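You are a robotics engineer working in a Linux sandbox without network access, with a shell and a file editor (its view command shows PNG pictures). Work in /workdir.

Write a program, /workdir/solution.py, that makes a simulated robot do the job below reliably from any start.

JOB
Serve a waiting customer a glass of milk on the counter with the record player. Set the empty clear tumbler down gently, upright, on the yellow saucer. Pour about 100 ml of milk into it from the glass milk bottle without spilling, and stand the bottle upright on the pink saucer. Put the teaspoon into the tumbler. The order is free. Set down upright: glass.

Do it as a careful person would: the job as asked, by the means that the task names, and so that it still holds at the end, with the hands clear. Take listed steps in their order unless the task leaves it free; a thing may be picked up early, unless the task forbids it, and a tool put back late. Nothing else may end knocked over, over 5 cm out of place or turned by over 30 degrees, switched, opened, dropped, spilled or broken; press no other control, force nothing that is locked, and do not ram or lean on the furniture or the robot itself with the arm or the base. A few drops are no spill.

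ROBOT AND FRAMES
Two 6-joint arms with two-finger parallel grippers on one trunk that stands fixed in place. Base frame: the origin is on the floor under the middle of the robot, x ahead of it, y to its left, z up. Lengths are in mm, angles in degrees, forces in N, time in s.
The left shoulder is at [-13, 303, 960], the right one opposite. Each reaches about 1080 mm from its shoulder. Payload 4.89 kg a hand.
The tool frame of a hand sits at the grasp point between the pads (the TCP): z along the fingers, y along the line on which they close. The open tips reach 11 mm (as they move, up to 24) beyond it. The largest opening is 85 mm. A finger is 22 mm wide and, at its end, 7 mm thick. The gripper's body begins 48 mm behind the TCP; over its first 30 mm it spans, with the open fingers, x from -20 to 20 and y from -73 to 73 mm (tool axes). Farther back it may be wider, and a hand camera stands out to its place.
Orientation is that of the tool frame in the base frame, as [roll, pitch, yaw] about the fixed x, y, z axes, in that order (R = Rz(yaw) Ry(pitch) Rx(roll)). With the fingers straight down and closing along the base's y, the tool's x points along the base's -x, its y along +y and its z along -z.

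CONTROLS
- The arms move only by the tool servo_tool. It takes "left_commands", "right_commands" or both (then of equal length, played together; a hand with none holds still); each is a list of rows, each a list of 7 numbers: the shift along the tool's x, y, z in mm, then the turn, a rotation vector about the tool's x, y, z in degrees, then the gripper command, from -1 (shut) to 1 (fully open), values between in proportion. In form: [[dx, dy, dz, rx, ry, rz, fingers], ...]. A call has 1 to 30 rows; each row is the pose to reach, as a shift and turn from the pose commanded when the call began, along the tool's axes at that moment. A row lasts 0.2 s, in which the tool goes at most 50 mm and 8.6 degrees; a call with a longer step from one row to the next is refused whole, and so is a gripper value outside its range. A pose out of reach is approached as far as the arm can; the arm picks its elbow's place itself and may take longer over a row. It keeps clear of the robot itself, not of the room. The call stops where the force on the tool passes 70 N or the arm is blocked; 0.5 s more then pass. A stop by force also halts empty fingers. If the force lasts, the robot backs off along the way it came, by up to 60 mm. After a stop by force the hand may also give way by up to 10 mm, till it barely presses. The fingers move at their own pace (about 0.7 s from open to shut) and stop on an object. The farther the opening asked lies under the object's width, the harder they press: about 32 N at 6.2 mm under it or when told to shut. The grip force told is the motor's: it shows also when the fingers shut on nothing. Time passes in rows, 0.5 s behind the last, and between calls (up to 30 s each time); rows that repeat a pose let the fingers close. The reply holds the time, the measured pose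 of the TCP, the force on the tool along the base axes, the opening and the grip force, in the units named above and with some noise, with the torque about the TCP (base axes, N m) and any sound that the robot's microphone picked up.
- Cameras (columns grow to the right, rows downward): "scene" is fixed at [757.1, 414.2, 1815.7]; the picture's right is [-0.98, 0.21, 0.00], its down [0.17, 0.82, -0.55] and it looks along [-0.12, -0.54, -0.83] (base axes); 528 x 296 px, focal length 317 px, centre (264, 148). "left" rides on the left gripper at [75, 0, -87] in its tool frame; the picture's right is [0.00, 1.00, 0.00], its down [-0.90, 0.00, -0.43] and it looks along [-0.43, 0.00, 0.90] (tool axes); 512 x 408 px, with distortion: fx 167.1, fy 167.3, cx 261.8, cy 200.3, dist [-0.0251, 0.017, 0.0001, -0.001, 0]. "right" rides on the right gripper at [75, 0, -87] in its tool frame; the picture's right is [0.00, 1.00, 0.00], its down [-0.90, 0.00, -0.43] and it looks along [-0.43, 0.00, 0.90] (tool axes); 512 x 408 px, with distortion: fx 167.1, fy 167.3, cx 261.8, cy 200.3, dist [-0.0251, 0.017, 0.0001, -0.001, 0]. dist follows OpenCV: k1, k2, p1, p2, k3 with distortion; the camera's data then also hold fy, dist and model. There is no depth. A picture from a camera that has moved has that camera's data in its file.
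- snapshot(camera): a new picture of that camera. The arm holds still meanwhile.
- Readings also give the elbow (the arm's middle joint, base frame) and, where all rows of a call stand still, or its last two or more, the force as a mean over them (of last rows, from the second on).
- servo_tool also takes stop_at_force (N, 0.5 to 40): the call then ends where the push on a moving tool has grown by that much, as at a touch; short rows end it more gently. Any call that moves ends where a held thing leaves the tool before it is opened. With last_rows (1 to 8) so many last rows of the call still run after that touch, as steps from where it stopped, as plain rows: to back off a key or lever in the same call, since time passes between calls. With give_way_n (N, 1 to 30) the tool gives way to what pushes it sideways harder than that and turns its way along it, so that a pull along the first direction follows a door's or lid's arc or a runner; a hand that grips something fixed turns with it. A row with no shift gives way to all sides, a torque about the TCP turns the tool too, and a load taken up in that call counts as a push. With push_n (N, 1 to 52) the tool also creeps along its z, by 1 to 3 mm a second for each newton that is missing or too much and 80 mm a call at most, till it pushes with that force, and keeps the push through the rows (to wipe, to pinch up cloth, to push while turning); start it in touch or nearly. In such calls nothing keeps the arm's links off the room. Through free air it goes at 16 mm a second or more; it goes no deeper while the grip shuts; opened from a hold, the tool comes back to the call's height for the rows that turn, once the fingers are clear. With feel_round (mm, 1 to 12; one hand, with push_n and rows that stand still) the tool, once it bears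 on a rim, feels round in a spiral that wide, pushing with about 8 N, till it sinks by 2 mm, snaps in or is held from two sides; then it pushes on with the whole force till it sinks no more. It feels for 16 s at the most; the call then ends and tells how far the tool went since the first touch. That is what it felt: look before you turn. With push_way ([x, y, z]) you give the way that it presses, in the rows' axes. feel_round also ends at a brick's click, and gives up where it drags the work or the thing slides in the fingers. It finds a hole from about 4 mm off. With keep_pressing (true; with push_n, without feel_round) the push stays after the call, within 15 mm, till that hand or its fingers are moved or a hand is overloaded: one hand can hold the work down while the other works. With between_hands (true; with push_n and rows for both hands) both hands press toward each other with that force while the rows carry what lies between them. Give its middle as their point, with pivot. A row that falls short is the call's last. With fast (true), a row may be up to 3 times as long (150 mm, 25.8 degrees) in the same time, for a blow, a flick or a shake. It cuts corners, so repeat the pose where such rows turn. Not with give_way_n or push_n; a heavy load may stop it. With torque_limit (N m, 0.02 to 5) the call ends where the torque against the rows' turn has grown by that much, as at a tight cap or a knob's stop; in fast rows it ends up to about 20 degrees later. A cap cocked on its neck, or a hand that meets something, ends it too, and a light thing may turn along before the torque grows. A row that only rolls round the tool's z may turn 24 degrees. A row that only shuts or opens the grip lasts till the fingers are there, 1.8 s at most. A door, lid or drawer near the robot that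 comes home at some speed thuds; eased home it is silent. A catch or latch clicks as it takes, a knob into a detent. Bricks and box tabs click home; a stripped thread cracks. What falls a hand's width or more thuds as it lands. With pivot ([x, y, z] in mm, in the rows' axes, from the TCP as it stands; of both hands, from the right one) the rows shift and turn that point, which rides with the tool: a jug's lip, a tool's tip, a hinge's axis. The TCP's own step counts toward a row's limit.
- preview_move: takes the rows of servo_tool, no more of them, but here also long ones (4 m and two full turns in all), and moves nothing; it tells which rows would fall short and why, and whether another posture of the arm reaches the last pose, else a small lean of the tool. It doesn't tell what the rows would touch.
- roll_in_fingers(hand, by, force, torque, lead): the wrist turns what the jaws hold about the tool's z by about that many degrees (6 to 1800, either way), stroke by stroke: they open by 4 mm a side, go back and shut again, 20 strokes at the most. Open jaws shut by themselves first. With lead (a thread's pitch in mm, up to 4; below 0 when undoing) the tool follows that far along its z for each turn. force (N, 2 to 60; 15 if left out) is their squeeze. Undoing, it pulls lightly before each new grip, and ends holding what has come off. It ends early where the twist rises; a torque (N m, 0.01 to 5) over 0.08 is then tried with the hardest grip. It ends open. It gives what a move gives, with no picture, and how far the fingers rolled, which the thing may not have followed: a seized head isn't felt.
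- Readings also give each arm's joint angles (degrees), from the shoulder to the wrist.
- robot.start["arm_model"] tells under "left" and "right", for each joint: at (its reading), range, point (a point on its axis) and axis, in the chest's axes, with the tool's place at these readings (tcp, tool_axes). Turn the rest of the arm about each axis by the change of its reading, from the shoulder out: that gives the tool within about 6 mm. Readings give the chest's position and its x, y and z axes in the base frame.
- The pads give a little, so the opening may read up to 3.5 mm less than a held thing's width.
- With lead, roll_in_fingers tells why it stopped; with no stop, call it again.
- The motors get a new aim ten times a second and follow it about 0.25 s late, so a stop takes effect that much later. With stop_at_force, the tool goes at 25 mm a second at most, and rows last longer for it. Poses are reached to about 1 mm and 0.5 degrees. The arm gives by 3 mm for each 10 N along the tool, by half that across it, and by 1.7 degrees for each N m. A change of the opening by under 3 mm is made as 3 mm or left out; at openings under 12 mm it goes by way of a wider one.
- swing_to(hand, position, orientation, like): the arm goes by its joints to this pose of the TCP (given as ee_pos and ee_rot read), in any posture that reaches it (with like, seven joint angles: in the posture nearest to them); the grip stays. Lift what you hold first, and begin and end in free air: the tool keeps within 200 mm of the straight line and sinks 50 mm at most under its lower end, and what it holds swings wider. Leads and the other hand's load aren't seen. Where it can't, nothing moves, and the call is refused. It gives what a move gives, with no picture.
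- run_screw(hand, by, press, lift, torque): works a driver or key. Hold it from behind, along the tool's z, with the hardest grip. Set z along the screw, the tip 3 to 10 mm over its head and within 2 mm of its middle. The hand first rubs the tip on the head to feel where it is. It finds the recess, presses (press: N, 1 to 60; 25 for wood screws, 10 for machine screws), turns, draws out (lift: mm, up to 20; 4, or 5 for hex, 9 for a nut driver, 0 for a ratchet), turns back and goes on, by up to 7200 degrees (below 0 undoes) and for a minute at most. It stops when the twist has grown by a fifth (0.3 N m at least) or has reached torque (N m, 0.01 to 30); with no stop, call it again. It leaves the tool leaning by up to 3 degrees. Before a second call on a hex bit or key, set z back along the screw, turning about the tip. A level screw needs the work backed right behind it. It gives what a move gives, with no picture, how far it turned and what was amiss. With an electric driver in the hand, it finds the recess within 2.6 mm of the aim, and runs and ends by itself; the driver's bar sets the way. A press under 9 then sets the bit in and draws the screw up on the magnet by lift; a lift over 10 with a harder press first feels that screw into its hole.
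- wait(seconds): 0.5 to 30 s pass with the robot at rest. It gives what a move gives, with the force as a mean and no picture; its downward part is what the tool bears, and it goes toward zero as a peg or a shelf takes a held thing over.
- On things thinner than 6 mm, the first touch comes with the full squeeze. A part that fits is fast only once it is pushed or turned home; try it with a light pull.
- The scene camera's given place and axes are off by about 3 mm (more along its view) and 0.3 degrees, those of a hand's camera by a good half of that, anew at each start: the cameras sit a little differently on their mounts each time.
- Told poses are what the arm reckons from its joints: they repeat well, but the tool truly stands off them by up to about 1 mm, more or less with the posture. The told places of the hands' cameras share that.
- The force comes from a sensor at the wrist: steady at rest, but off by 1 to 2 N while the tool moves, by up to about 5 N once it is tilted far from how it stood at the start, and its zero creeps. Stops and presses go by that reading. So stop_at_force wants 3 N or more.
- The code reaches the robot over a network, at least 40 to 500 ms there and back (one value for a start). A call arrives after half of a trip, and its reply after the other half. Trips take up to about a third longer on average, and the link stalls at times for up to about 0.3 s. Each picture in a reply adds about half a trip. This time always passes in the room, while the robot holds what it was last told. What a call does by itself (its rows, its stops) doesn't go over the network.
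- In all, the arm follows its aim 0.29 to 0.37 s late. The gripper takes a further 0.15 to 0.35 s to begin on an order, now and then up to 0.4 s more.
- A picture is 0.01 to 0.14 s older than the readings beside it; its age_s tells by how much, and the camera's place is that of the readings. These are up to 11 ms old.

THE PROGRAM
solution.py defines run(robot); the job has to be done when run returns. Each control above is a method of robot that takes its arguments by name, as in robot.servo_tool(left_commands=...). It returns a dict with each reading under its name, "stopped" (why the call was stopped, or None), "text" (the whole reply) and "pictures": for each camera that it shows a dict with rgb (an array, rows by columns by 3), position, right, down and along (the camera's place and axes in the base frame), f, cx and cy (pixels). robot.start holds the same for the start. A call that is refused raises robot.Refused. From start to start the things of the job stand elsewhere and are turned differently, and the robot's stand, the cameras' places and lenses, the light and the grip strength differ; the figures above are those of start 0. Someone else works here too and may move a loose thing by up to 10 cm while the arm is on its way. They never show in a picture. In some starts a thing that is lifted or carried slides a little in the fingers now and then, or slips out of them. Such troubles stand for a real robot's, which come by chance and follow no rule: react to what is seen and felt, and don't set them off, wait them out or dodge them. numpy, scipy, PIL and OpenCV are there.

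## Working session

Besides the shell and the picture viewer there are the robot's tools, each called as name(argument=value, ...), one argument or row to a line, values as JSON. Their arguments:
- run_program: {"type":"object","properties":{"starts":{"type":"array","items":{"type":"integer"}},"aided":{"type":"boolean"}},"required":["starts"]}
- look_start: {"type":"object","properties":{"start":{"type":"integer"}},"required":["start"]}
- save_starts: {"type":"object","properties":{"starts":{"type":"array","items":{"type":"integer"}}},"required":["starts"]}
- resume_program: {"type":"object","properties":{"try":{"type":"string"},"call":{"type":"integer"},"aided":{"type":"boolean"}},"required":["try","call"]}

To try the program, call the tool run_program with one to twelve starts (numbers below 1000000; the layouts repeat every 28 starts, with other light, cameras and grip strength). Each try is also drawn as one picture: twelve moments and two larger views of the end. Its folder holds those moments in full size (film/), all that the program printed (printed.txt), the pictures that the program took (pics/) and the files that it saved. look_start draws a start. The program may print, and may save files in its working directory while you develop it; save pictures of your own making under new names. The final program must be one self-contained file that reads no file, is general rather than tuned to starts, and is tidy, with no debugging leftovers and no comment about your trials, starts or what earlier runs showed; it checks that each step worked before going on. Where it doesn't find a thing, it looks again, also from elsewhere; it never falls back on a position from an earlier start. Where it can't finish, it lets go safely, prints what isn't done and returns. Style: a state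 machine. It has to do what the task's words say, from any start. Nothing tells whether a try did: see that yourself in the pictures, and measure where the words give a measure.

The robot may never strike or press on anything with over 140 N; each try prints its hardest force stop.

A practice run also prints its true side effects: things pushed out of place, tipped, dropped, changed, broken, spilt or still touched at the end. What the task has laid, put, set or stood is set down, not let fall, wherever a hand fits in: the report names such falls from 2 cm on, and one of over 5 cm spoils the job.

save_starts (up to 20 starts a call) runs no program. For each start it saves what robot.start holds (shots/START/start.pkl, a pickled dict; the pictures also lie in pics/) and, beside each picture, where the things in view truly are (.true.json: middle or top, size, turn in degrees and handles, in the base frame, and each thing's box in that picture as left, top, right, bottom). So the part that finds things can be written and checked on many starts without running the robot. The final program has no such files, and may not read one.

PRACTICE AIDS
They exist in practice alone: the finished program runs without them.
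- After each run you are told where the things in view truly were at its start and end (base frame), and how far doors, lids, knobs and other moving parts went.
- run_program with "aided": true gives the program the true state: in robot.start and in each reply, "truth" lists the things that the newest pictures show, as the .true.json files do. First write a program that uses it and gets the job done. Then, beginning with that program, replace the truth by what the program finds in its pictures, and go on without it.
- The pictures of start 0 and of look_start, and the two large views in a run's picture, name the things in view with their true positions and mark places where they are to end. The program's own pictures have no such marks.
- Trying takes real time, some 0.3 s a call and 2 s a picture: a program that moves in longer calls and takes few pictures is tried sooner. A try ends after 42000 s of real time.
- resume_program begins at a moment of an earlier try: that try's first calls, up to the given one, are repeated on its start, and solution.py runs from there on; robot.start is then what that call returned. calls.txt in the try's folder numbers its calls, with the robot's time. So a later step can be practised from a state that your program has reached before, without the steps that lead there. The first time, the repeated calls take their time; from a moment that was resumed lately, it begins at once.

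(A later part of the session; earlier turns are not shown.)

```bash
cd /workdir/dev; cat src/15_things.py; cat src/20_see.py
```

```text
# ---------------------------------------------------------------- the things

# A thing is a Pose. Standing things have their origin under their axis; the spoon has it
# at the tip of the bowl, with z along the handle.
GLASS_HEIGHT, BOTTLE_HEIGHT, SPOON_LENGTH = 90.5, 176.0, 140.0
PROFILES = {"glass": [(0, 30.8), (GLASS_HEIGHT, 35.8)],              # (height, outer radius)
            "bottle": [(0, 40.0), (119.5, 40.0), (160, 27.2), (BOTTLE_HEIGHT, 27.2)]}
FLOORS = {"glass": 6.0, "bottle": 5.0}
WALLS = {"glass": 2.0, "bottle": 2.5}
SAUCERS = ("yellow saucer", "pink saucer")
SAUCER_WELL, SAUCER_RADIUS, SAUCER_HEIGHT = 35.0, 60.0, 14.0
PROFILES.update(dict.fromkeys(SAUCERS, [(0, SAUCER_WELL), (SAUCER_HEIGHT, SAUCER_RADIUS)]))
SEATS = {"glass": 5.0, "bottle": 7.0}    # how high a foot stands in a saucer
HOLDBACK_ML = 25.0                       # milk flows only while it stands a little over the lip

Load = namedtuple("Load", "name p R")    # a held thing's own frame, in the tool frame


def radius_of(name, heights):
    return np.interp(heights, *zip(*PROFILES[name]))


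def standing(foot, axis=UP):
    return Pose(np.array(foot, float), tipping(UP, axis))


def lying(middle, yaw):
    """A spoon on the counter, its handle pointing along yaw."""
    return Pose(at(middle, TOP + 6) - SPOON_LENGTH / 2 * heading(yaw), aim(yaw, 0))


def middle_of(spoon):
    return spoon.p + SPOON_LENGTH / 2 * spoon.R[:, 2]


def resting(name, places, things):
    """Feet and axes of a round thing at some places; partly on a saucer's rim, it leans."""
    feet, axes = np.column_stack([places, np.full(len(places), TOP)]), np.tile(UP, (len(places), 1))
    for saucer in (things[other] for other in SAUCERS if other in things and name not in SAUCERS):
        radius, seat, rim = radius_of(name, 0), SEATS[name], SAUCER_HEIGHT
        offsets = (feet - saucer.p) * [1, 1, 0] + 1e-6
        distances = np.linalg.norm(offsets, axis=1)
        knots = [5, *(SAUCER_RADIUS + np.array([-radius, -1, 1, radius - 2, radius]))]
        feet[:, 2] += np.interp(distances, knots, [seat, (seat + rim) / 2, rim, rim, rim / 2, 0])
        leans = np.interp(distances, knots, [0, (seat - rim) / 2, seat - rim, rim, rim / 2, 0]) / radius
        axes += leans[:, None] * unit(offsets)
    return feet, unit(axes)


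def holding(name, thing, pose):
    return Load(name, pose.R.T @ (thing.p - pose.p), pose.R.T @ thing.R)


def centred(load):
    """The load as it sits once the shutting fingers have drawn its axis between them."""
    axis = unit(load.R[:, 2] * [1, 0, 1])
    reach = -load.p @ load.R[:, 2]
    return Load(load.name, (load.p + reach * load.R[:, 2]) * [1, 0, 1] - reach * axis,
                tipping(load.R[:, 2], axis) @ load.R)


def slid(load, moves):
    """Places and axes of a load after moves: along its axis, out of the jaws, and round the pads."""
    outward = np.cross(load.R[:, 2], [0, 1, 0])
    turns = Rotation.from_rotvec(np.radians(moves[:, 2:]) * [0, 1, 0])
    places = load.p - moves[:, :1] * load.R[:, 2] + moves[:, 1:2] * outward * np.sign(outward[2])
    return turns.apply(places), turns.as_matrix() @ load.R


def tool_for(load, thing):
    """The tool pose that puts the held thing at a given pose."""
    R = thing.R @ load.R.T
    return Pose(thing.p - R @ load.p, R)


def thing_at(load, pose):
    return Pose(pose.p + pose.R @ load.p, pose.R @ load.R)


def ml_up_to(name, levels):
    radii = radius_of(name, (levels + FLOORS[name]) / 2) - WALLS[name]
    return np.pi * radii ** 2 * (levels - FLOORS[name]) / 1000


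def level_of(name, ml):
    levels = np.arange(FLOORS[name], PROFILES[name][1][0])
    return np.interp(ml, ml_up_to(name, levels), levels)


def kept_at(tilt):
    """How many ml stay in the bottle when it is tipped by so many degrees."""
    heights = np.arange(FLOORS["bottle"] + 0.5, BOTTLE_HEIGHT)
    radii = radius_of("bottle", heights) - WALLS["bottle"]
    surface = np.clip((radii[-1] - (BOTTLE_HEIGHT - heights) / np.tan(np.radians(tilt))) / radii, -1, 1)
    areas = (np.arccos(surface) - surface * np.sqrt(1 - surface ** 2)) * radii ** 2
    return areas.sum() / 1000 + HOLDBACK_ML


def tilt_keeping(ml):
    tilts = np.arange(99.0, 40, -1)
    return float(np.interp(ml, [kept_at(tilt) for tilt in tilts], tilts))


# ---------------------------------------------------------------- seeing round things

MOST_SHIFT = 160.0               # how far from its last place a thing is looked for
LEAST_SCORES = {"glass": 0.85, "bottle": 0.78, "spoon": 0.5, "yellow saucer": 0.75, "pink saucer": 0.75,
                "held glass": 0.42, "held bottle": 0.55, "held spoon": 0.42,
                "milk in glass": 0.34, "milk in bottle": 0.27, "spoon in glass": 0.2}


def sure(what, score, share=1.0):
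    return score > share * LEAST_SCORES[what]


class Outline:
    """The curves by which a round thing shows in a view, for many poses of it at once."""

    def __init__(self, name, view, feet, axes):
        self.name, self.feet = name, feet[:, None]
        self.axes = np.broadcast_to(axes, feet.shape)[:, None]
        offset = view.eye - self.feet
        self.eye_height = (offset * self.axes).sum(-1)
        level = offset - self.eye_height[..., None] * self.axes
        self.eye_distance = np.linalg.norm(level, axis=-1)
        self.frames = np.concatenate([unit(level), np.cross(self.axes, unit(level)), self.axes], 1)

    def points(self, angles, heights, inset=0.0):
        """Points on the wall; the angles count round the axis from the camera's side."""
        radii = radius_of(self.name, heights) - inset
        own = np.broadcast_arrays(radii * np.cos(angles), radii * np.sin(angles), heights)
        return self.feet + np.stack(own, -1) @ self.frames

    def grazing(self, heights):
        """The angles at which the wall is seen edge on."""
        slopes = radius_of(self.name, heights + 0.5) - radius_of(self.name, heights - 0.5)
        reach = radius_of(self.name, heights) + slopes * (self.eye_height - heights)
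        return np.arccos(np.clip(reach / self.eye_distance, -0.95, 0.95))

    def sides(self, low, high, count, inset=0.0):
        heights = np.linspace(low, high, count)
        return [self.points(sign * self.grazing(h), h, inset) for sign, h in ((1, heights), (-1, heights[::-1]))]

    def near_arc(self, height, count, inset=0.0):
        return self.points(self.grazing(height) * np.linspace(-0.9, 0.9, count), height, inset)

    def far_arc(self, height, count, inset=0.0):
        return self.points(np.pi + (np.pi - self.grazing(height)) * np.linspace(-0.9, 0.9, count),
                           height, inset)


def milk_edge(name, view, feet, axes, levels):
    """How surely the edge of the milk's surface shows in a glass or bottle at each pose or level."""
    levels = np.reshape(levels, (-1, 1))
    shape = Outline(name, view, feet + levels * (axes - UP), UP)
    pixels, across, visible = trace(view, shape.points(np.linspace(-3.05, 3.05, 32), levels, WALLS[name]))
    edge = (sample(milk_slope(view), pixels) * across).sum(-1) * visible
    return edge.sum(1) / np.maximum(visible.sum(1), 20)


def milk_in(name, view, thing):
    """The ml of milk that are seen in the glass or the bottle; None if no surface is seen."""
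    levels = np.arange(FLOORS[name] + 2, 0.7 * PROFILES[name][-1][0], 0.25)
    scores = milk_edge(name, view, thing.p, thing.R[:, 2], levels)
    ml = float(ml_up_to(name, levels[scores.argmax()]))
    return ml if sure(f"milk in {name}", scores.max()) else None


def likeness(name, view, feet, axes, milk=0.0):
    """How much the view looks like having a round thing at each pose: about 1 if so, 0 if not."""
    shape = Outline(name, view, feet, axes)
    if name in SAUCERS:
        rim = shape.points(np.linspace(-3, 3, 24), SAUCER_HEIGHT)
        return bluer(view, rim) * (1.8 if name == "pink saucer" else -1.8)
    if name == "glass":
        curves = [*shape.sides(8, 84, 7), shape.near_arc(GLASS_HEIGHT, 11, 1), shape.far_arc(GLASS_HEIGHT, 11, 1),
                  shape.near_arc(0, 7), shape.far_arc(FLOORS[name], 7, 2)]
        score = np.array([1.3, 1.3, 1.5, 1.5, 1, 1]) @ [lines(view, curve) for curve in curves]
        return score + 1.2 * milk_edge(name, view, feet, axes, level_of(name, milk)) if milk else score
    curves = [*shape.sides(5, 114, 8), *shape.sides(124, 172, 6), shape.far_arc(BOTTLE_HEIGHT, 8),
              shape.near_arc(0, 8)]
    return sum(0.3 * bluer(view, curve) + 0.6 * lines(view, curve) for curve in curves)


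def search_area(counter, near, step, reach=MOST_SHIFT):
    """Points on the counter top: about a place where a thing was, or wherever things may stand."""
    if near is None:
        return counter.to_base(grid(np.arange(-20, DEPTH, step), np.arange(-720, 230, step), TOP))
    offsets = np.arange(-reach, reach + 1, step)
    return at(near, 0) + grid(offsets, offsets, TOP) @ counter.R.T


def find_round(name, views, counter, things, near=None, milk=0.0):
    """The pose of a saucer, the glass or the bottle on the counter; None if it isn't seen.

    It takes less to be believed close to where it was than at another place.
    """
    def score(places):
        feet, axes = resting(name, places, things)
        return sum(likeness(name, view, feet, axes, milk) for view in views) / np.sqrt(len(views))

    step = 4.0 if name in SAUCERS else 3.0 if near is None else 2.0
    places = search_area(counter, near, step).reshape(-1, 3)
    places = places[counter.bare(places, 20), :2]
    for other in {"glass", "bottle"} & set(things) - {name} if name not in SAUCERS else ():
        places = places[np.linalg.norm(places - things[other].p[:2], axis=1) > 60]
    place, best = best_of(score, places, [step / 2] * 2)
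    share = 1.0
    if near is not None:
        close_by = best_of(score, search_area(counter, near, 1, 8).reshape(-1, 3)[:, :2], [0.5] * 2, 1)
        if close_by[1] > best - 0.25:
            (place, best), share = close_by, 0.62
    feet, axes = resting(name, place[None], things)
    return standing(feet[0], axes[0]) if sure(name, best, share) else None


# ---------------------------------------------------------------- seeing the spoon

# Half widths along the spoon, from the tip of the bowl.
BOWL = np.array([[0.5, 3, 7, 12, 18, 24, 30, 35, 39, 42.5], [4, 6.8, 9.5, 12, 13.7, 14, 13.3, 11.5, 8.7, 4.3]])
HANDLE = np.array([[42.5, SPOON_LENGTH], [2.0, 4.5]])


def spoon_template(yaw, step):
    """Weights that favour a spoon, with its handle along yaw, and bare counter all round it."""
    offsets = np.arange(-84, 85, step)
    points = grid(offsets, offsets, 0) @ turn(UP, yaw)
    weights = 0
    for widths in (BOWL, HANDLE):
        part = np.abs(points[..., 1]) < np.interp(points[..., 0] + SPOON_LENGTH / 2, *widths, 0, 0)
        inside = blur(part.astype(np.float32), 1.2 / step)
        around = np.clip(4 * blur(part.astype(np.float32), 5 / step), 0, 1) * (1 - inside)
        weights = weights + (inside / inside.sum() - around / around.sum())
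    return weights.astype(np.float32)


def find_spoon(views, counter, near=None):
    """The pose of the spoon that lies on the counter; None if it isn't seen."""
    step = 2.0
    points = search_area(counter, near, step, MOST_SHIFT + SPOON_LENGTH / 4) + 6 * UP
    bare = counter.bare(points, 3)
    total, count = np.zeros((2,) + bare.shape, np.float32)
    for view in views:
        blue, visible = view.read(blueness(view), points)
        if (visible & bare).sum() > 500:
            levels = np.clip((blue - np.median(blue[visible & bare])) * 200 + 100, 0, 255).astype(np.uint8)
            levels[~(visible & bare)] = 100
            above = levels.astype(np.float32) - cv2.medianBlur(levels, 31)
            weight = (visible & bare) / ((points - view.eye) ** 2).sum(-1)
            total, count = total + weight * np.clip(above / 30, -0.3, 1), count + weight
    steel = (total / (count + 1e-9)).astype(np.float32)
    best = (-np.inf,)
    for yaw in np.arange(0, 360, 3.0):
        fit = cv2.filter2D(steel, -1, spoon_template(yaw, step), borderType=cv2.BORDER_CONSTANT)
        best = max(best, (fit.max(), fit.argmax(), yaw))
    spoon = lying(points.reshape(-1, 3)[best[1]], counter.yaw + best[2])
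    return spoon if sure("spoon", best[0]) else None


@per_view
def tone(view):
    return np.dstack([np.log(blur(view.rgb.mean(2), 0.7) + 25), 2 * blueness(view)])


def handle_shows(view, glass):
    """Whether a spoon's handle is seen to lean in the glass and to stand out over its rim."""
    lengths = np.linspace(50, 134, 22)

    def differ(a, b):
        return np.linalg.norm(a - b, axis=-1)

    def score(leanings):
        ways = Rotation.from_rotvec(np.radians(leanings[:, :1]) * UP).apply([1, 0, 0])
        tips = glass.p + 8 * UP - leanings[:, 1:2] * ways + leanings[:, 2:] * np.cross(UP, ways)
        axes = unit(glass.p + GLASS_HEIGHT * UP + 32 * ways - tips)[:, None]
        middle = tips[:, None] + lengths[:, None] * axes
        aside = unit(np.cross(axes, middle - view.eye)) * (np.interp(lengths, *HANDLE) + 2.5)[:, None]
        (own, visible), (left, _), (right, _) = (view.read(tone(view), middle + k * aside) for k in (0, 1, -1))
        streak = np.clip(differ(own, left) + differ(own, right) - 1.5 * differ(left, right), -0.1, 0.6) * visible
        span = differ(view.project(middle[:, 0])[0], view.project(middle[:, -1])[0])
        return streak.reshape(len(tips), 2, -1).mean(2).min(1) * np.minimum(1, span / 40)

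    leanings = combinations(np.arange(0, 360, 2.0), np.arange(4, 30, 3), np.arange(-12, 13, 3))
    return sure("spoon in glass", best_of(score, leanings, [1, 1.5, 1.5])[1])


# ---------------------------------------------------------------- seeing what the hand holds

def held_likeness(name, view, places, turns):
    """How much the hand camera's view looks like having the held thing at each pose."""
    if name == "spoon":
        half = np.column_stack([np.full(BOWL.shape[1], -5.0), BOWL[1], BOWL[0]])
        rims = [places[:, None] + (np.vstack([half[::-1], half * [1, -1, 1]]) + [0, aside, 0])
                @ turns.transpose(0, 2, 1) for aside in (-1.5, 0, 1.5)]
        return np.max([2 * lines(view, rim) + bluer(view, rim) for rim in rims], 0)
    shape = Outline(name, view, places, turns[:, :, 2])
    if name == "glass":
        curves = [*shape.sides(5, 80, 12), shape.near_arc(91, 15, 1.3), shape.far_arc(91, 15, 1.5),
                  shape.far_arc(FLOORS[name], 11, 1.7), shape.near_arc(2.7, 11)]
        return sum(lines(view, curve) for curve in curves) + 0.15 * bluer(view, shape.near_arc(0, 11))
    shoulder, neck = shape.sides(122, 158, 12), shape.sides(161, 174, 6)
    lip = [shape.near_arc(BOTTLE_HEIGHT, 15, 0.5), shape.far_arc(BOTTLE_HEIGHT, 15, 1)]
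    parts = [(0.6, shape.sides(95, 117, 6)), (1.2, shoulder), (1.0, neck), (1.0, lip),
             (0.3, shape.sides(122, 158, 12, 3.5)), (0.5, shape.sides(161, 174, 6, 3.3))]
    return (sum(weight * lines(view, curve) for weight, curves in parts for curve in curves)
            + 0.1 * sum(bluer(view, curve) for curve in shoulder + neck)
            + 0.4 * np.maximum(-bluer(view, lip[0]), bluer(view, lip[1])))


def find_slide(load, view, pose):
    """How the load has moved in the fingers (see slid); None if it isn't recognised."""
    def score(moves):
        places, turns = slid(load, moves)
        doubt = np.log1p((moves / [3, 2.5, 3]) ** 2) @ [0.015, 0.11, 0.04]
        return held_likeness(load.name, view, pose.p + places @ pose.R.T, pose.R @ turns) - doubt

    if load.name == "spoon":
        moves = combinations(np.arange(-15, 25, 1.5), [0], np.arange(-70, 12, 1.5))
    else:
        moves = combinations(np.arange(-6, 50, 1.5), np.arange(-12, 17, 2), np.arange(-15, 15.1, 1.5))
    move, best = best_of(score, moves, [0.75, 1, 0.75], 6)
    return move if sure(f"held {load.name}", best) else None
```

```bash
cd /workdir/dev; cat src/30_plan.py src/40_drive.py
```

```text
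# ---------------------------------------------------------------- planning

Grasp = namedtuple("Grasp", "pose posture opening standoff")
WANTED_ROOM = 22.0                       # routes keep this much room where they can
LEAST_ROOM = 4.0
SPOON_OPENING = 28.0
HOVER = 42.0                             # how high over its place a load is looked at


def body_of(name):
    """Balls around a thing that can be carried, in its own frame."""
    if name == "spoon":
        return np.vstack([chain([0, 0, 15], [0, 0, 32], 15, 2), chain([0, 0, 55], [0, 0, 132], 8, 7)])
    (_, foot), (height, lip) = PROFILES[name][0], PROFILES[name][-1]
    heights = np.arange(foot, height - lip + 10, 18)
    core = np.column_stack([0 * heights, 0 * heights, heights, radius_of(name, heights)])
    edges = np.vstack([ring(foot - 5, 10) + 6 * UP, ring(lip - 5, 10) + (height - 6) * UP])
    return np.vstack([core, np.column_stack([edges, np.full(len(edges), 6.0)])])


def posts_of(name, thing):
    """Upright cylinders around a thing where it stands or lies."""
    x, y, z = thing.p
    if name == "spoon" and thing.R[2, 2] > 0.5:
        return [[x, y, 60, z, z + SPOON_LENGTH]]
    if name == "spoon":
        return [[*(thing.p + s * thing.R[:, 2])[:2], 20, TOP, TOP + 15] for s in (18, 52, 86, 120)]
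    if name in SAUCERS:
        return [[x, y, SAUCER_RADIUS, TOP, TOP + SAUCER_HEIGHT]]
    if name == "glass":
        return [[x, y, 36, z, z + GLASS_HEIGHT]]
    return [[x, y, 40, z, z + 128], [x, y, 35, z, z + 150], [x, y, 28, z, z + BOTTLE_HEIGHT]]


class Space:
    """The room that one arm has, with a given opening and load, among the furniture and things."""

    def __init__(self, counter, things, hand, posture, opening, load=None):
        self.counter, self.things, self.hand, self.posture = counter, things, hand, posture
        self.opening, self.load = opening, load
        self.tool = hand_balls(opening)
        if load:
            self.tool = np.vstack([self.tool, carry(body_of(load.name), load.p, load.R)])
        posts = [post for name, thing in things.items() for post in posts_of(name, thing)]
        self.posts = np.array(posts + [[0, 0, 0, 0, 0]], float)

    def without(self, *names, load=None):
        """The same space with some things, which are about to be touched, left out."""
        things = {name: thing for name, thing in self.things.items() if name not in names}
        return Space(self.counter, things, self.hand, self.posture, self.opening, load)

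    def room(self, poses):
        """The least gap at each pose; far below zero where the arm doesn't reach."""
        p, R = np.array([pose.p for pose in poses]), np.array([pose.R for pose in poses])
        _, reached, arm = solve_arm(self.hand, p, R, self.posture)
        room = np.full(len(poses), -1e3)
        if reached.any():
            balls = np.concatenate([arm[reached], carry(self.tool, p[reached], R[reached])], -2)
            room[reached] = np.minimum(self.counter.gaps(balls), post_gaps(balls, self.posts)).min(-1)
        return room

    def least(self, *stops):
        """The least gap on straight ways through some poses."""
        return self.room([stops[0]] + along(stops, 15, 5)).min()

    def hidden(self, pose, glass):
        """The share of the glass that the hand's camera can't see from a pose."""
        points = np.vstack([ring(33, 8) + height * UP for height in (0, 40, GLASS_HEIGHT)])
        sights = (glass.p + points - pose.p) @ pose.R - CAMERA
        near = self.tool[np.linalg.norm(self.tool[:, :3] - CAMERA, axis=1) > 45]
        covered = free_lengths(CAMERA, unit(sights), near) < np.linalg.norm(sights, axis=1)
        return np.mean(covered | (unit(sights) @ CAMERA_AXIS < 0.6))

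    def inward(self, pose):
        return unit((SHOULDER[self.hand] - pose.p) * [1, 1, 0])

    def route(self, start, goal):
        """The stops of a short way with enough room, without the start; None if there is none."""
        start_room, goal_room = np.maximum(self.room([start, goal]), -30)
        if goal_room < LEAST_ROOM - 2:
            return None

        def slack(a, b):
            poses = between(a, b, 15, 5)
            places = np.array([pose.p for pose in poses])
            needed = np.minimum(start_room + 0.1 * np.linalg.norm(places - start.p, axis=1),
                                goal_room + 0.1 * np.linalg.norm(places - goal.p, axis=1))
            return (self.room(poses) - np.minimum(needed - 2, WANTED_ROOM)).min()

        def exits(pose):
            ways = [UP * 0] + [self.inward(pose) * d for d in (60, 150, 280)]
            ways += [-unit(pose.R[:, 2] * [1, 1, 0] + 1e-6) * d for d in (70, 150)]
            stops = [shifted(pose, way + UP * h) for way in ways for h in (0, 50, 110, 180)]
            return [(stop, slack(pose, stop) if i else 0.0) for i, stop in enumerate(stops)]

        def length(option):
            stops = [start, option[0][0], option[1][0], goal]
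            return sum(np.linalg.norm(b.p - a.p) for a, b in zip(stops, stops[1:]))

        if slack(start, goal) >= 0:
            return [goal]
        best_slack, best = -0.6 * WANTED_ROOM, None
        arrivals = exits(goal)
        for (a, leaving), (b, arriving) in sorted(((a, b) for a in exits(start) for b in arrivals), key=length):
            if min(leaving, arriving) > best_slack:
                spare = min(leaving, arriving, slack(a, b))
                if spare > best_slack and self.least(a, b, goal) > min(start_room, LEAST_ROOM) - 2:
                    best_slack, best = spare, [a, b, goal]
                if best_slack >= 0:
                    break
        return best


def ranked(options):
    """Of (room, cost, option) triples the options with enough room, the best first."""
    usable = [(min(room, WANTED_ROOM) - cost, i, option)
              for i, (room, cost, option) in enumerate(options) if room >= LEAST_ROOM]
    return [option for _, _, option in sorted(usable, reverse=True)]


def yaws_toward(point, spread=60):
    """Tool yaws for reaching a point with the right arm, each with a cost for how awkward it is."""
    straight = bearing(point - SHOULDER["right"])
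    return [(straight + off, abs(off + 8) / 12) for off in np.arange(-spread, spread + 1, 5)]


def lifted(pose, by=28.0):
    """The pose raised, and drawn in a little so that a stretched arm can follow."""
    return shifted(pose, by * (UP + 0.3 * unit((SHOULDER["right"] - pose.p) * [1, 1, 0])))


def grasps_on(name, counter, things, posture, opening, standoff, choices, least=LEAST_ROOM):
    """Ranked grasps on a standing thing; choices are (pitch, height, short of the axis, cost)."""
    space = Space(counter, things, "right", posture, opening).without(name)
    foot, axis, options = things[name].p, things[name].R[:, 2], []
    for yaw, awkward in yaws_toward(foot):
        for pitch, height, short, cost in choices:
            R = aim(yaw, pitch, 0 if posture == WRIST_UNDER else 180)
            pose = Pose(foot + height * axis - short * heading(yaw), R)
            room = space.least(backed(pose, standoff), pose, lifted(pose))
            if room >= least:
                options.append((room, awkward + cost, Grasp(pose, posture, opening, standoff)))
    return ranked(options)


def glass_grasps(counter, things, least=LEAST_ROOM):
    choices = [(pitch, 71, 0, abs(pitch - 50) / 10) for pitch in (35, 43, 50, 60, 72)]
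    return grasps_on("glass", counter, things, WRIST_UNDER, FULL_OPENING, 80, choices, least)


def body_grasps(counter, things, least=LEAST_ROOM):
    """Level grasps round the bottle's body, fit for pouring."""
    choices = [(10, 88, 3, 0), (0, 88, 2, 1), (0, 100, 2, 2), (10, 100, 3, 1), (18, 102, 4, 3)]
    return grasps_on("bottle", counter, things, WRIST_OVER, FULL_OPENING, 70, choices, least)


def neck_grasps(counter, things):
    """Grasps by the neck, which reach farther and over other things, fit only for carrying."""
    choices = [(pitch, 164, short, abs(pitch - 35) / 10 + short / 2)
               for pitch in (15, 25, 35, 45) for short in (-2, 4, 9)]
    return (grasps_on("bottle", counter, things, WRIST_UNDER, 74.0, 60, choices, WANTED_ROOM / 2)
            or grasps_on("bottle", counter, things, WRIST_UNDER, 61.0, 60, choices))


def spoon_grasps(counter, things):
    """Ranked grasps from above near the handle's end, with the bowl on the camera's side."""
    spoon, options = things["spoon"], []
    under = [saucer for saucer in SAUCERS if apart(things[saucer].p, middle_of(spoon)) < SAUCER_RADIUS]
    space = Space(counter, things, "right", WRIST_UNDER, SPOON_OPENING).without("spoon", *under)
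    for from_end in (26, 20, 32):
        place = at(spoon.p + (SPOON_LENGTH - from_end) * spoon.R[:, 2], TOP + finger_tips(SPOON_OPENING))
        for twist in (0, -5, 5, -10, 10, -15, 15):
            pose = Pose(place, aim(bearing(spoon.R[:, 2]) + twist, 90))
            room = space.least(backed(pose, 80), backed(pose, 12))
            options.append((room, abs(twist) / 2 + abs(from_end - 26) / 2,
                            Grasp(pose, WRIST_UNDER, SPOON_OPENING, 80)))
    return ranked(options)


def upright_at(load, pose, foot):
    """The tool pose, facing as pose does, that stands the load upright with its foot at a point."""
    held = thing_at(load, pose)
    return tool_for(load, Pose(foot, tipping(held.R[:, 2], UP) @ held.R))


def set_downs(space, pose, foot):
    """Ranked tool poses that stand the load upright with its foot at a point."""
    load, options = space.load, []
    start = upright_at(load, pose, foot)
    under = [saucer for saucer in SAUCERS if apart(space.things[saucer].p, foot) < SAUCER_RADIUS]
    empty = Space(space.counter, space.things, "right", space.posture, FULL_OPENING)
    laden = space.without(*under, load=load)
    for yaw, awkward in yaws_toward(foot):
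        goal = upright_at(load, Pose(foot, turn(UP, yaw - bearing(start.R[:, 2])) @ start.R), foot)
        room = min(empty.least(backed(goal, 80), goal),
                   laden.least(shifted(goal, 30 * UP), shifted(goal, HOVER * UP)))
        options.append((room, awkward, goal))
    return ranked(options)


def free_places(space):
    """Places on the counter where a thing can stand, clear of all else."""
    places = search_area(space.counter, None, 40).reshape(-1, 3)
    balls = np.column_stack([places + 5 * UP, np.full(len(places), 60.0)])
    return list(places[space.counter.bare(places, 70) & (post_gaps(balls, space.posts) > 0)])


Pour = namedtuple("Pour", "yaw side")    # the way the fingers point; +1 tips to their left, -1 right
POUR_TILTS = np.arange(0, 101, 5.0)


def pour_pose(load, glass, pour, tilt):
    """The tool pose with the bottle tilted, its lip over the glass and its neck clear of the rim."""
    way = heading(pour.yaw + 90 * pour.side)
    forward = unit(load.R[2] * [1, 1, 0])
    upright = turn(UP, pour.yaw - bearing(forward))
    R = turn(np.cross(UP, way), tilt) @ upright
    lip = BOTTLE_HEIGHT * UP + radius_of("bottle", BOTTLE_HEIGHT) * (upright.T @ way)
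    short = np.interp(tilt, [0, 35, 60], [70, 30, -6])
    above = np.interp(tilt, [0, 35, 60, 70, 80, 90], [130, 104, 55, 33, 22, 15])
    return tool_for(load, Pose(glass.p + (GLASS_HEIGHT + above) * UP - short * way - R @ lip, R))


def pours(space, glass):
    """Ranked ways to tip the held bottle over the glass."""
    others, arm_only = space.without("glass", load=space.load), space.without()
    options = []
    for yaw, awkward in yaws_toward(glass.p):
        for side in (1, -1):
            poses = [pour_pose(space.load, glass, Pour(yaw, side), tilt) for tilt in POUR_TILTS]
            room = min(others.room(poses).min(), arm_only.room(poses).min())
            options.append((room, awkward + (side < 0), Pour(yaw, side)))
    return ranked(options)


def level_viewpoints(space, glass, pour, most_hidden):
    """Ranked poses with the bottle upright, from which the camera sees the glass beside it."""
    upright, options = pour_pose(space.load, glass, pour, 0), []
    for back, aside, rise in combinations([100, 130, 160, 70], [80, 60, 40], [-10, 10, 40, 70]):
        pose = shifted(upright, rise * UP - back * heading(pour.yaw) - aside * heading(pour.yaw + 90 * pour.side))
        hidden = space.hidden(pose, glass)
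        if hidden <= most_hidden:
            options.append((space.least(pose, upright), (rise + abs(back - 100) - aside) / 12 + 50 * hidden, pose))
    return ranked(options)


def pour_plans(space, glass):
    """Ways to pour, each with a viewpoint; those with a clear view of the glass come first."""
    ways = pours(space, glass)
    return ((pour, pose) for most_hidden in (0.1, 1.0) for pour in ways
            for pose in level_viewpoints(space, glass, pour, most_hidden)[:2])


SPOON_DROP = 115.0                       # the spoon is lowered straight into the glass from this high


def spoon_insertions(space, glass):
    """Ranked tool poses that stand the held spoon, leaning, on the bottom of the glass."""
    options = []
    empty = Space(space.counter, space.things, "right", space.posture, 30.0)
    for yaw, awkward in yaws_toward(glass.p):
        for lean in (20, 25, 30):
            R = aim(yaw, lean)
            tip = glass.p + FLOORS["glass"] * UP - 0.6 * lean * heading(yaw)
            goal = Pose(tip - R @ space.load.p, R)
            room = empty.least(backed(goal, 60), goal, shifted(goal, SPOON_DROP * UP))
            options.append((room + 6, awkward + abs(lean - 22) / 3, goal))
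    return ranked(options)


def spoon_viewpoints(space, glass, goal):
    """Ranked poses short of an insertion, from which the camera sees the glass beside the spoon."""
    forward, over, options = unit(goal.R[:, 2] * [1, 1, 0]), shifted(goal, SPOON_DROP * UP), []
    for back, aside, rise in combinations([70, 100, 40], [55, -55, 75, -75], [50, 80, SPOON_DROP]):
        pose = shifted(goal, rise * UP - back * forward + aside * np.cross(UP, forward))
        cost = (rise + abs(back - 70) + abs(aside)) / 12 + 50 * space.hidden(pose, glass)
        options.append((space.least(pose, Pose(at(pose.p, over.p[2]), goal.R), over), cost, pose))
    return ranked(options)


def free_air(counter, posture):
    """A pose well clear of the furniture, where the right wrist may change its posture."""
    yaw = bearing(counter.to_base([415, 0, 0]) - SHOULDER["right"])
    R = aim(yaw - 20, 40) if posture == WRIST_UNDER else aim(yaw - 20, 15, 180)
    wrist = SHOULDER["right"] + 370 * heading(yaw - 8) + (350 if posture == WRIST_UNDER else 290) * UP
    return Pose(wrist + TOOL * R[:, 2], R)


def survey_poses(counter, attempt):
    """Poses above all loose things from which the right camera sees the free part of the counter."""
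    offset = [[0, 0, 0], [-45, -50, -10], [-25, 45, 15]][attempt % 3]
    return [Pose(counter.to_base(np.add([x, y, z], offset)), aim(counter.yaw + yaw, pitch))
            for x, y, z, yaw, pitch in [(60, -400, 1190, 10, 68), (265, -330, 1160, 12, 55),
                                        (255, -150, 1160, -5, 55), (70, -90, 1190, 15, 68)]]


def unwound(pose):
    """The upright hand at the same place, turned to the middle of the wrist's range."""
    roll = solve_arm("right", *pose, WRIST_UNDER)[0][5]
    return Pose(pose.p, turn(UP, roll) @ pose.R)


# ---------------------------------------------------------------- driving the robot

class Setback(Exception):
    """A step didn't work as planned; the message says how."""


class Hand:
    """One arm with its gripper and its latest readings."""

    def __init__(self, robot, name):
        self.robot, self.name, self.reply = robot, name, robot.start
        self.command = 1.0
        self.camera_shift = np.zeros(3)

    def reading(self, key):
        return self.reply[f"{self.name}_{key}"]

    @property
    def pose(self):
        return Pose(np.array(self.reading("ee_pos"), float),
                    Rotation.from_euler("xyz", self.reading("ee_rot"), degrees=True).as_matrix())

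    @property
    def posture(self):
        return WRIST_UNDER if self.reading("joint angles")[5] > 0 else WRIST_OVER

    @property
    def opening(self):
        return float(self.reading("grip_width"))

    def balls(self, own_camera=False):
        """Balls around the whole arm; its own camera doesn't hide anything from itself."""
        tool = hand_balls(self.opening)[:-2 if own_camera else None]
        return np.vstack([carry(tool, *self.pose), solve_arm(self.name, *self.pose, self.posture)[2]])

    def play(self, poses, **options):
        """One call through some poses; returns why it stopped, if it did."""
        origin = self.pose
        rows = [[*(origin.R.T @ (p - origin.p)).tolist(),
                 *Rotation.from_matrix(origin.R.T @ R).as_rotvec(degrees=True).tolist(), self.command]
                for p, R in poses]
        self.reply = self.robot.servo_tool(**{f"{self.name}_commands": rows}, **options)
        return self.reply["stopped"]

    def move(self, *stops, step=36.0, swing=7.0):
        """Go straight from stop to stop."""
        poses = along([self.pose, *stops], step, swing)
        for first in range(0, len(poses), 29):
            stopped = self.play(poses[first:first + 29] + [poses[first:first + 29][-1]])
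            if stopped:
                raise Setback(f"a move was stopped: {stopped}")
        if np.linalg.norm(self.pose.p - stops[-1].p) > 8:
            raise Setback("the arm fell short of its aim")

    def feel_toward(self, goal, force, step=2.0):
        """Go slowly toward a pose; tells whether something was touched on the way."""
        poses = between(self.pose, goal, step, 2.0)
        return any(self.play(poses[first:first + 30], stop_at_force=force)
                   for first in range(0, len(poses), 30))

    def set_opening(self, width):
        self.command = float(np.clip(2 * width / FULL_OPENING - 1, -1, 1))
        self.play([self.pose])

    def swing(self, goal, posture):
        joints = solve_arm(self.name, *goal, posture)[0]
        self.reply = self.robot.swing_to(
            hand=self.name, position=goal.p.tolist(), like=np.insert(joints, 2, 0).tolist(),
            orientation=Rotation.from_matrix(goal.R).as_euler("xyz", degrees=True).tolist())
        if self.reply["stopped"] or self.posture != posture:
            raise Setback("the wrist didn't change its posture")

    def wait(self, seconds):
        self.reply = self.robot.wait(seconds=seconds)
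```

```bash
cd /workdir/dev; cat src/50_job.py
```

```text
# ---------------------------------------------------------------- the job

AIMED_ML, ENOUGH_ML = 98.0, 88.0  # a little under 100, since only a shortfall can be made good
MOST_ML = 520.0                  # the bottle holds no more than this
GRIP_WIDTHS = {"glass": (62, 76), "bottle": (44, 83), "spoon": (1, 18)}
FIRM_HOLD = (12.0, 10.0, 7.0)    # how far a load may have moved (see slid) and still be worked with
LOST_HOLD = (45.0, 0.0, 0.0)     # what is assumed of a held load that isn't recognised
PARKING = Pose(np.array([400.0, 390.0, 1270.0]), aim(-45, 50))
MOST_SETBACKS = 12


class Job:
    """The state machine. Each state is a method that returns the next state, or None at the end.

    find_room -> survey -> choose -> take_glass -> place_glass -> choose
                                  -> take_bottle -> (pour ->) place_bottle -> choose
                                  -> take_spoon -> place_spoon -> choose
                                  -> finish
    A setback in any state leads to recover and a new survey; too many lead to give_up.
    """

    def __init__(self, robot):
        self.robot = robot
        self.right, self.left = Hand(robot, "right"), Hand(robot, "left")
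        self.counter = None
        self.things = {}             # what stands or lies on the counter, by name
        self.load = None             # what the right hand holds, as last seen
        self.as_taken = None         # how it sat in the fingers when they shut
        self.taken_at = None         # where the hand was then
        self.slide = np.zeros(3)     # how it has moved in them since
        self.milk = 0.0              # ml in the glass
        self.full = None             # ml seen in the bottle before pouring
        self.kept = MOST_ML          # the most that it still holds, going by how far it was tipped
        self.spoon_in = False
        self.surveys = 0
        self.setbacks = 0

    def run(self):
        state = self.find_room
        while state:
            try:
                state = state()
            except (Setback, self.robot.Refused) as setback:
                print(f"{state.__name__}: {setback}")
                self.setbacks += 1
                if state in (self.find_room, self.finish, self.give_up):
                    state = None
                else:
                    state = self.recover if self.setbacks < MOST_SETBACKS else self.give_up
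        left_over = self.not_done()
        print("Not done: " + "; ".join(left_over) if left_over else f"Served, with {self.milk:.0f} ml of milk.")

    # ------------------------------------------------------------ what is known

    def stands_on(self, name, saucer):
        return (name in self.things and saucer in self.things
                and apart(self.things[name].p, self.things[saucer].p) < 14)

    def poured(self):
        return self.milk > ENOUGH_ML

    def holds(self):
        least, most = GRIP_WIDTHS[self.load.name] if self.load else (0, 0)
        return least < self.right.opening < most

    def not_done(self):
        steps = [(self.stands_on("glass", "yellow saucer"), "the tumbler isn't on the yellow saucer"),
                 (self.poured(), f"only {self.milk:.0f} ml of milk are poured"),
                 (self.stands_on("bottle", "pink saucer"), "the bottle isn't on the pink saucer"),
                 (self.spoon_in, "the teaspoon isn't in the tumbler"),
                 (not self.holds(), "the hand has found no safe place for what it holds")]
        return [text for done, text in steps if not done]

    def space(self):
        return Space(self.counter, self.things, "right", self.right.posture, self.right.opening, self.load)

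    # ------------------------------------------------------------ looking

    def view(self, camera, picture):
        blockers = [hand.balls(own_camera=hand.name == camera) for hand in (self.right, self.left)]
        if self.counter:
            blockers.append(self.counter.blockers())
        for hand in (self.right, self.left):
            if hand.name == camera:
                picture = {**picture, "position": picture["position"] + hand.pose.R @ hand.camera_shift}
        return View(picture, np.vstack(blockers))

    def look(self, *cameras):
        return [self.view(camera, self.robot.snapshot(camera=camera)["pictures"][camera])
                for camera in cameras]

    def find_again(self, name, views):
        """Update a thing's place from new pictures; returns how far it was off."""
        before = self.things[name]
        found = (find_spoon(views, self.counter, middle_of(before)) if name == "spoon"
                 else find_round(name, views, self.counter, self.things, before.p, self.milk))
        if found is None:
            raise Setback(f"the {name} isn't where it was")
        self.things[name] = found
        return max(apart(found.p, before.p), apart(middle_of(found), middle_of(before)))

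    def check_grip(self):
        if self.load and not self.holds():
            raise Setback(f"the {self.load.name} isn't in the hand")

    def see_load(self, view):
        """Update how the load sits in the fingers; returns how far its foot has moved."""
        self.check_grip()
        slide = find_slide(self.as_taken, view, self.right.pose)
        self.slide = np.array(LOST_HOLD) if slide is None else slide
        places, turns = slid(self.as_taken, self.slide[None])
        before, self.load = self.load, self.load._replace(p=places[0], R=turns[0])
        return float(np.linalg.norm(self.load.p - before.p))

    def check_hold(self):
        if (np.abs(self.slide) > FIRM_HOLD).any():
            raise Setback(f"the {self.load.name} has slid in the fingers")

    # ------------------------------------------------------------ moving

    def travel(self, goal):
        route = self.space().route(self.right.pose, goal)
        if route is None:
            raise Setback("there is no free way")
        self.right.move(*route, step=30.0 if self.load else 42.0)
        self.check_grip()

    def first_reachable(self, options, pose_of=lambda option: option):
        space = self.space()
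        for option in islice(options, 12):
            if space.route(self.right.pose, pose_of(option)):
                return option
        raise Setback("there is no room for the hand")

    def take_posture(self, posture):
        if self.right.posture != posture:
            self.travel(free_air(self.counter, self.right.posture))
            self.right.swing(free_air(self.counter, posture), posture)

    def rise_and_unwind(self):
        """Raise the hand, whose fingers point down, and turn the wrist to the middle of its range."""
        pose = self.right.pose
        high = Pose(at(pose.p, max(pose.p[2], TOP + 225)), pose.R)
        self.right.move(high, unwound(high), step=30.0)
        self.check_grip()

    def hover(self, pose):
        """Go high over a place with the fingers down, and turn the wrist there as in pose."""
        high = Pose(at(pose.p, TOP + 225), pose.R)
        self.travel(unwound(high))
        self.right.move(high)

    def withdraw(self):
        """Open the empty hand, and draw it back and up, clear of whatever may stand about it."""
        self.right.set_opening(self.right.opening + 20)
        space, pose = self.space(), self.right.pose
        if pose.p[2] > TOP + 240:
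            return
        if space.least(pose, backed(pose, 60)) > min(space.least(pose), LEAST_ROOM) - 2:
            self.right.move(backed(pose, 60), step=14.0)
        if pose.R[2, 2] < -0.99:
            self.rise_and_unwind()
        high = Pose(at(self.right.pose.p, TOP + 270), self.right.pose.R)
        self.travel(self.first_reachable(shifted(high, far * space.inward(high)) for far in (0, 60, 150, 280)))

    # ------------------------------------------------------------ taking and putting

    def line_up(self, name, plan):
        """Bring the open hand before a thing and look at it; returns the grasp that fits what is seen."""
        for _ in range(4):
            grasps = plan(self.counter, self.things)
            if not grasps:
                raise Setback(f"there is no room to grasp the {name}")
            self.take_posture(grasps[0].posture)
            self.right.set_opening(grasps[0].opening)
            if name == "spoon":
                self.hover(grasps[0].pose)
            grasp = self.first_reachable(grasps, lambda option: backed(option.pose, option.standoff))
            self.travel(backed(grasp.pose, grasp.standoff))
            relation = holding(name, self.things[name], grasp.pose)
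            for _ in range(3):
                off = self.find_again(name, self.look("right"))
                if off > 12:
                    break
                pose = tool_for(relation, self.things[name])
                self.right.move(backed(pose, grasp.standoff))
                if off < 4:
                    return pose
        raise Setback(f"the {name} doesn't stay in one place")

    def take(self, name, plan):
        pose = self.line_up(name, plan)
        if name == "spoon":
            self.right.move(backed(pose, 24), step=14.0)
            if not self.right.feel_toward(backed(pose, -6), 4.0):
                raise Setback("the fingers didn't reach the counter")
        elif self.right.feel_toward(pose, 9.0, step=5.0):
            raise Setback(f"the fingers met something on their way round the {name}")
        self.right.set_opening(0)
        self.taken_at, self.slide = self.right.pose, np.zeros(3)
        self.load = self.as_taken = centred(holding(name, self.things.pop(name), self.taken_at))
        self.check_grip()
        self.right.move(lifted(self.right.pose), step=8.0)
        self.see_load(*self.look("right"))
        self.check_hold()

    def lower_until_touch(self, lowest):
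        """Lower the hand until it is stopped twice at one height."""
        for attempt in range(5):
            height = self.right.pose.p[2]
            if not self.right.feel_toward(lowest, 4.0, step=1.6):
                break
            self.check_grip()
            if attempt and height - self.right.pose.p[2] < 1.2:
                return
        raise Setback(f"the {self.load.name} found nothing to rest on")

    def carry_over(self, feet):
        """Bring the load just over the first of some places where it can be stood; returns that place."""
        space, pose = self.space(), self.right.pose
        options = ((foot, shifted(goal, HOVER * UP)) for foot in feet
                   for goal in set_downs(space, pose, foot)[:12 if len(feet) == 1 else 3])
        foot, over = self.first_reachable(options, lambda option: option[1])
        self.travel(over)
        return foot

    def put_down(self, foot):
        """Stand the load, which hangs just over a place, there; let go and draw back."""
        name, goal = self.load.name, upright_at(self.load, self.right.pose, foot)
        self.right.move(shifted(goal, HOVER * UP), step=8.0, swing=3.0)
        self.lower_until_touch(shifted(goal, -(10 + max(self.slide[0], 0)) * UP))
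        if self.right.pose.p[2] > goal.p[2] + 10:
            self.see_load(*self.look("right"))
            if thing_at(self.load, self.right.pose).p[2] > foot[2] + 10:
                self.right.move(shifted(self.right.pose, 25 * UP), step=8.0)
                raise Setback(f"something is in the way under the {name}")
        self.right.set_opening(min(self.right.opening + 20, FULL_OPENING))
        self.things[name], self.load = standing(foot), None
        self.right.move(backed(self.right.pose, 75), step=15.0)

    def put_on(self, saucer):
        name = self.load.name
        for _ in range(5):
            self.carry_over([at(self.things[saucer].p, TOP + SEATS[name])])
            views = self.look("right", "left", "scene")
            if max(self.see_load(views[0]), self.find_again(saucer, views)) < 6:
                break
        else:
            raise Setback(f"the {saucer} doesn't stay in one place")
        self.put_down(at(self.things[saucer].p, TOP + SEATS[name]))
        views = self.look("right", "left", "scene")
        self.find_again(saucer, views)
        self.find_again(name, views)
        if not self.stands_on(name, saucer):
            raise Setback(f"the {name} isn't in the middle of the {saucer}")

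    def put_back(self):
        """Lay the spoon where it was taken, or stand another load on the nearest free place."""
        if self.load.name == "spoon":
            if self.right.pose.R[2, 2] > -0.99:
                self.hover(self.taken_at)
            self.travel(backed(self.taken_at, 40 + SPOON_LENGTH * abs(self.load.R[2, 2])))
            self.right.feel_toward(backed(self.taken_at, 1), 4.0, step=3.0)
            self.load = None
            return
        here = thing_at(self.load, self.right.pose).p
        feet = free_places(self.space()) + [thing_at(self.as_taken, self.taken_at).p]
        foot = self.carry_over(sorted(feet, key=lambda foot: apart(foot, here)))
        self.see_load(*self.look("right"))
        self.put_down(foot)

    # ------------------------------------------------------------ pouring

    def face_glass(self):
        """Hold the bottle where the camera sees its milk and the glass; returns the way to pour from there."""
        for _ in range(4):
            plans = pour_plans(self.space(), self.things["glass"])
            pour, viewpoint = self.first_reachable(plans, lambda plan: plan[1])
            self.travel(viewpoint)
            views = self.look("right")
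            self.see_load(*views)
            if self.find_again("glass", views) < 8:
                self.gauge(*views)
                return pour
        raise Setback("the glass doesn't stay in one place")

    def gauge(self, view):
        """Update the ml in the glass, from its level and from what the bottle has lost."""
        in_bottle = milk_in("bottle", view, thing_at(self.load, self.right.pose))
        if self.kept < MOST_ML:
            in_glass, lost = milk_in("glass", view, self.things["glass"]), (self.full or 0) - self.kept
            if in_glass:
                self.milk = (in_glass + lost) / 2 if abs(in_glass - lost) < 20 else in_glass
            elif not in_bottle or abs(in_bottle - self.kept) < 20:
                self.milk = max(self.milk, lost)
        if not self.milk:
            self.full = in_bottle

    def tip(self, pour, content, keep):
        """Tip the bottle slowly over the glass until it keeps only so many ml, and right it again."""
        hand, glass, load = self.right, self.things["glass"], self.load
        brimming, last = tilt_keeping(content + HOLDBACK_ML), tilt_keeping(keep)

        def turn_to(tilt, step, rise=0.0):
            now = np.degrees(np.arccos(np.clip(thing_at(load, hand.pose).R[2, 2], -1, 1)))
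            tilts = np.linspace(now, tilt, int(abs(tilt - now) / step) + 2)
            hand.move(*[shifted(pour_pose(load, glass, pour, t), rise * UP) for t in tilts], step=25.0)

        try:
            turn_to(brimming - 8, 4.0)
            self.see_load(*self.look("right"))
            self.check_hold()
            load, self.kept = self.load, keep
            turn_to(brimming, 1.0)
            turn_to(last, 0.14)
            hand.wait(5.0)
            turn_to(last - 12, 6.0)
            hand.wait(1.5)
        except Setback:
            turn_to(0, 4.0, rise=50.0)
            raise
        turn_to(0, 4.0)

    # ------------------------------------------------------------ states

    def find_room(self):
        pictures = self.robot.start["pictures"]
        for hand in (self.right, self.left):
            hand.camera_shift = camera_shift(self.view(hand.name, pictures[hand.name]), hand.pose)
        self.counter = find_counter([self.view(camera, picture) for camera, picture in pictures.items()])
        for yaw in (0, 30, -20):
            self.left.move(Pose(PARKING.p, turn(UP, yaw) @ PARKING.R))
            self.counter = self.counter or find_counter(self.look("right", "left", "scene"))
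            if self.counter:
                return self.survey
        raise Setback("the counter isn't seen")

    def survey(self):
        self.take_posture(WRIST_UNDER)
        self.right.set_opening(FULL_OPENING)
        views, found = [], {}
        for pose in survey_poses(self.counter, self.surveys):
            if self.space().route(self.right.pose, pose):
                self.travel(pose)
                views += self.look("right")
        if not self.surveys:
            self.counter = refine_counter(views, self.counter, 12, 1.5)
        self.surveys += 1
        views += self.look("left", "scene")
        for name in (*SAUCERS, "bottle", "glass"):
            found[name] = find_round(name, views, self.counter, found, milk=self.milk)
            if found[name] is None:
                raise Setback(f"the {name} isn't seen")
            self.things[name] = found[name]
        spoon = None if self.spoon_in else find_spoon(views, self.counter)
        if spoon is None and not self.spoon_in:
            self.spoon_in = self.poured() and any(handle_shows(view, found["glass"]) for view in views)
            if not self.spoon_in:
                raise Setback("the spoon isn't seen")
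        self.things["spoon"] = spoon or standing(found["glass"].p)
        return self.choose

    def choose(self):
        if not self.stands_on("glass", "yellow saucer"):
            bottle_in_way = (not self.stands_on("bottle", "pink saucer")
                             and not glass_grasps(self.counter, self.things, WANTED_ROOM / 2))
            return self.take_bottle if bottle_in_way else self.take_glass
        if not (self.poured() and self.stands_on("bottle", "pink saucer")):
            return self.take_bottle
        return self.finish if self.spoon_in else self.take_spoon

    def take_glass(self):
        self.take("glass", glass_grasps)
        return self.place_glass

    def place_glass(self):
        self.put_on("yellow saucer")
        return self.choose

    def take_bottle(self):
        to_pour = self.stands_on("glass", "yellow saucer") and not self.poured()
        by_body = to_pour and (self.stands_on("bottle", "pink saucer")
                               or body_grasps(self.counter, self.things, WANTED_ROOM / 2))
        self.take("bottle", body_grasps if by_body else neck_grasps)
        return self.pour if by_body else self.place_bottle

    def pour(self):
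        pour, viewpoint = self.face_glass(), self.right.pose
        if not self.poured():
            self.check_hold()
            content = min(self.kept, self.full or MOST_ML)
            keep = content - (AIMED_ML - self.milk)
            if keep < HOLDBACK_ML:
                print("pour: there isn't enough milk in the bottle")
                return self.give_up
            self.tip(pour, content, keep)
            self.travel(viewpoint)
            view, = self.look("right")
            self.see_load(view)
            self.gauge(view)
        return self.place_bottle if self.poured() else self.pour

    def place_bottle(self):
        self.put_on("pink saucer")
        return self.choose

    def take_spoon(self):
        self.take("spoon", spoon_grasps)
        self.rise_and_unwind()
        return self.place_spoon

    def place_spoon(self):
        space, glass = self.space(), self.things["glass"]
        plans = ((goal, pose) for goal in spoon_insertions(space, glass)
                 for pose in spoon_viewpoints(space, glass, goal)[:2])
        goal, viewpoint = self.first_reachable(plans, lambda plan: plan[1])
        self.travel(viewpoint)
        view, = self.look("right")
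        tip = thing_at(self.load, goal).p
        self.see_load(view)
        self.check_hold()
        if self.find_again("glass", [view]) > 8:
            raise Setback("the glass has been moved")
        goal = shifted(goal, tip + self.things["glass"].p - glass.p - thing_at(self.load, goal).p)
        over = shifted(goal, SPOON_DROP * UP)
        self.right.move(Pose(at(viewpoint.p, over.p[2]), goal.R), over, step=25.0)
        self.check_grip()
        self.right.feel_toward(shifted(goal, -3 * UP), 3.0, step=4.0)
        if self.holds() and self.right.pose.p[2] > goal.p[2] + 15:
            self.right.move(over, step=12.0)
            raise Setback("the spoon was stopped over the bottom of the glass")
        self.right.set_opening(30.0)
        self.things["spoon"], self.load = standing(self.things["glass"].p), None
        self.right.move(backed(self.right.pose, 70), step=14.0)
        return self.check_spoon

    def check_spoon(self):
        pose = self.right.pose
        for rise, aside in ((0, 0), (30, 45), (30, -45)):
            if rise:
                self.travel(shifted(backed(pose, 15), rise * UP + aside * pose.R[:, 1]))
            self.spoon_in = handle_shows(*self.look("right"), self.things["glass"])
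            if self.spoon_in:
                return self.choose
        raise Setback("the spoon isn't seen in the glass")

    def recover(self):
        if self.holds():
            self.put_back()
        self.load = None
        self.withdraw()
        return self.survey

    def give_up(self):
        self.recover()
        return None

    def finish(self):
        self.withdraw()
        return None


def run(robot):
    Job(robot).run()
```

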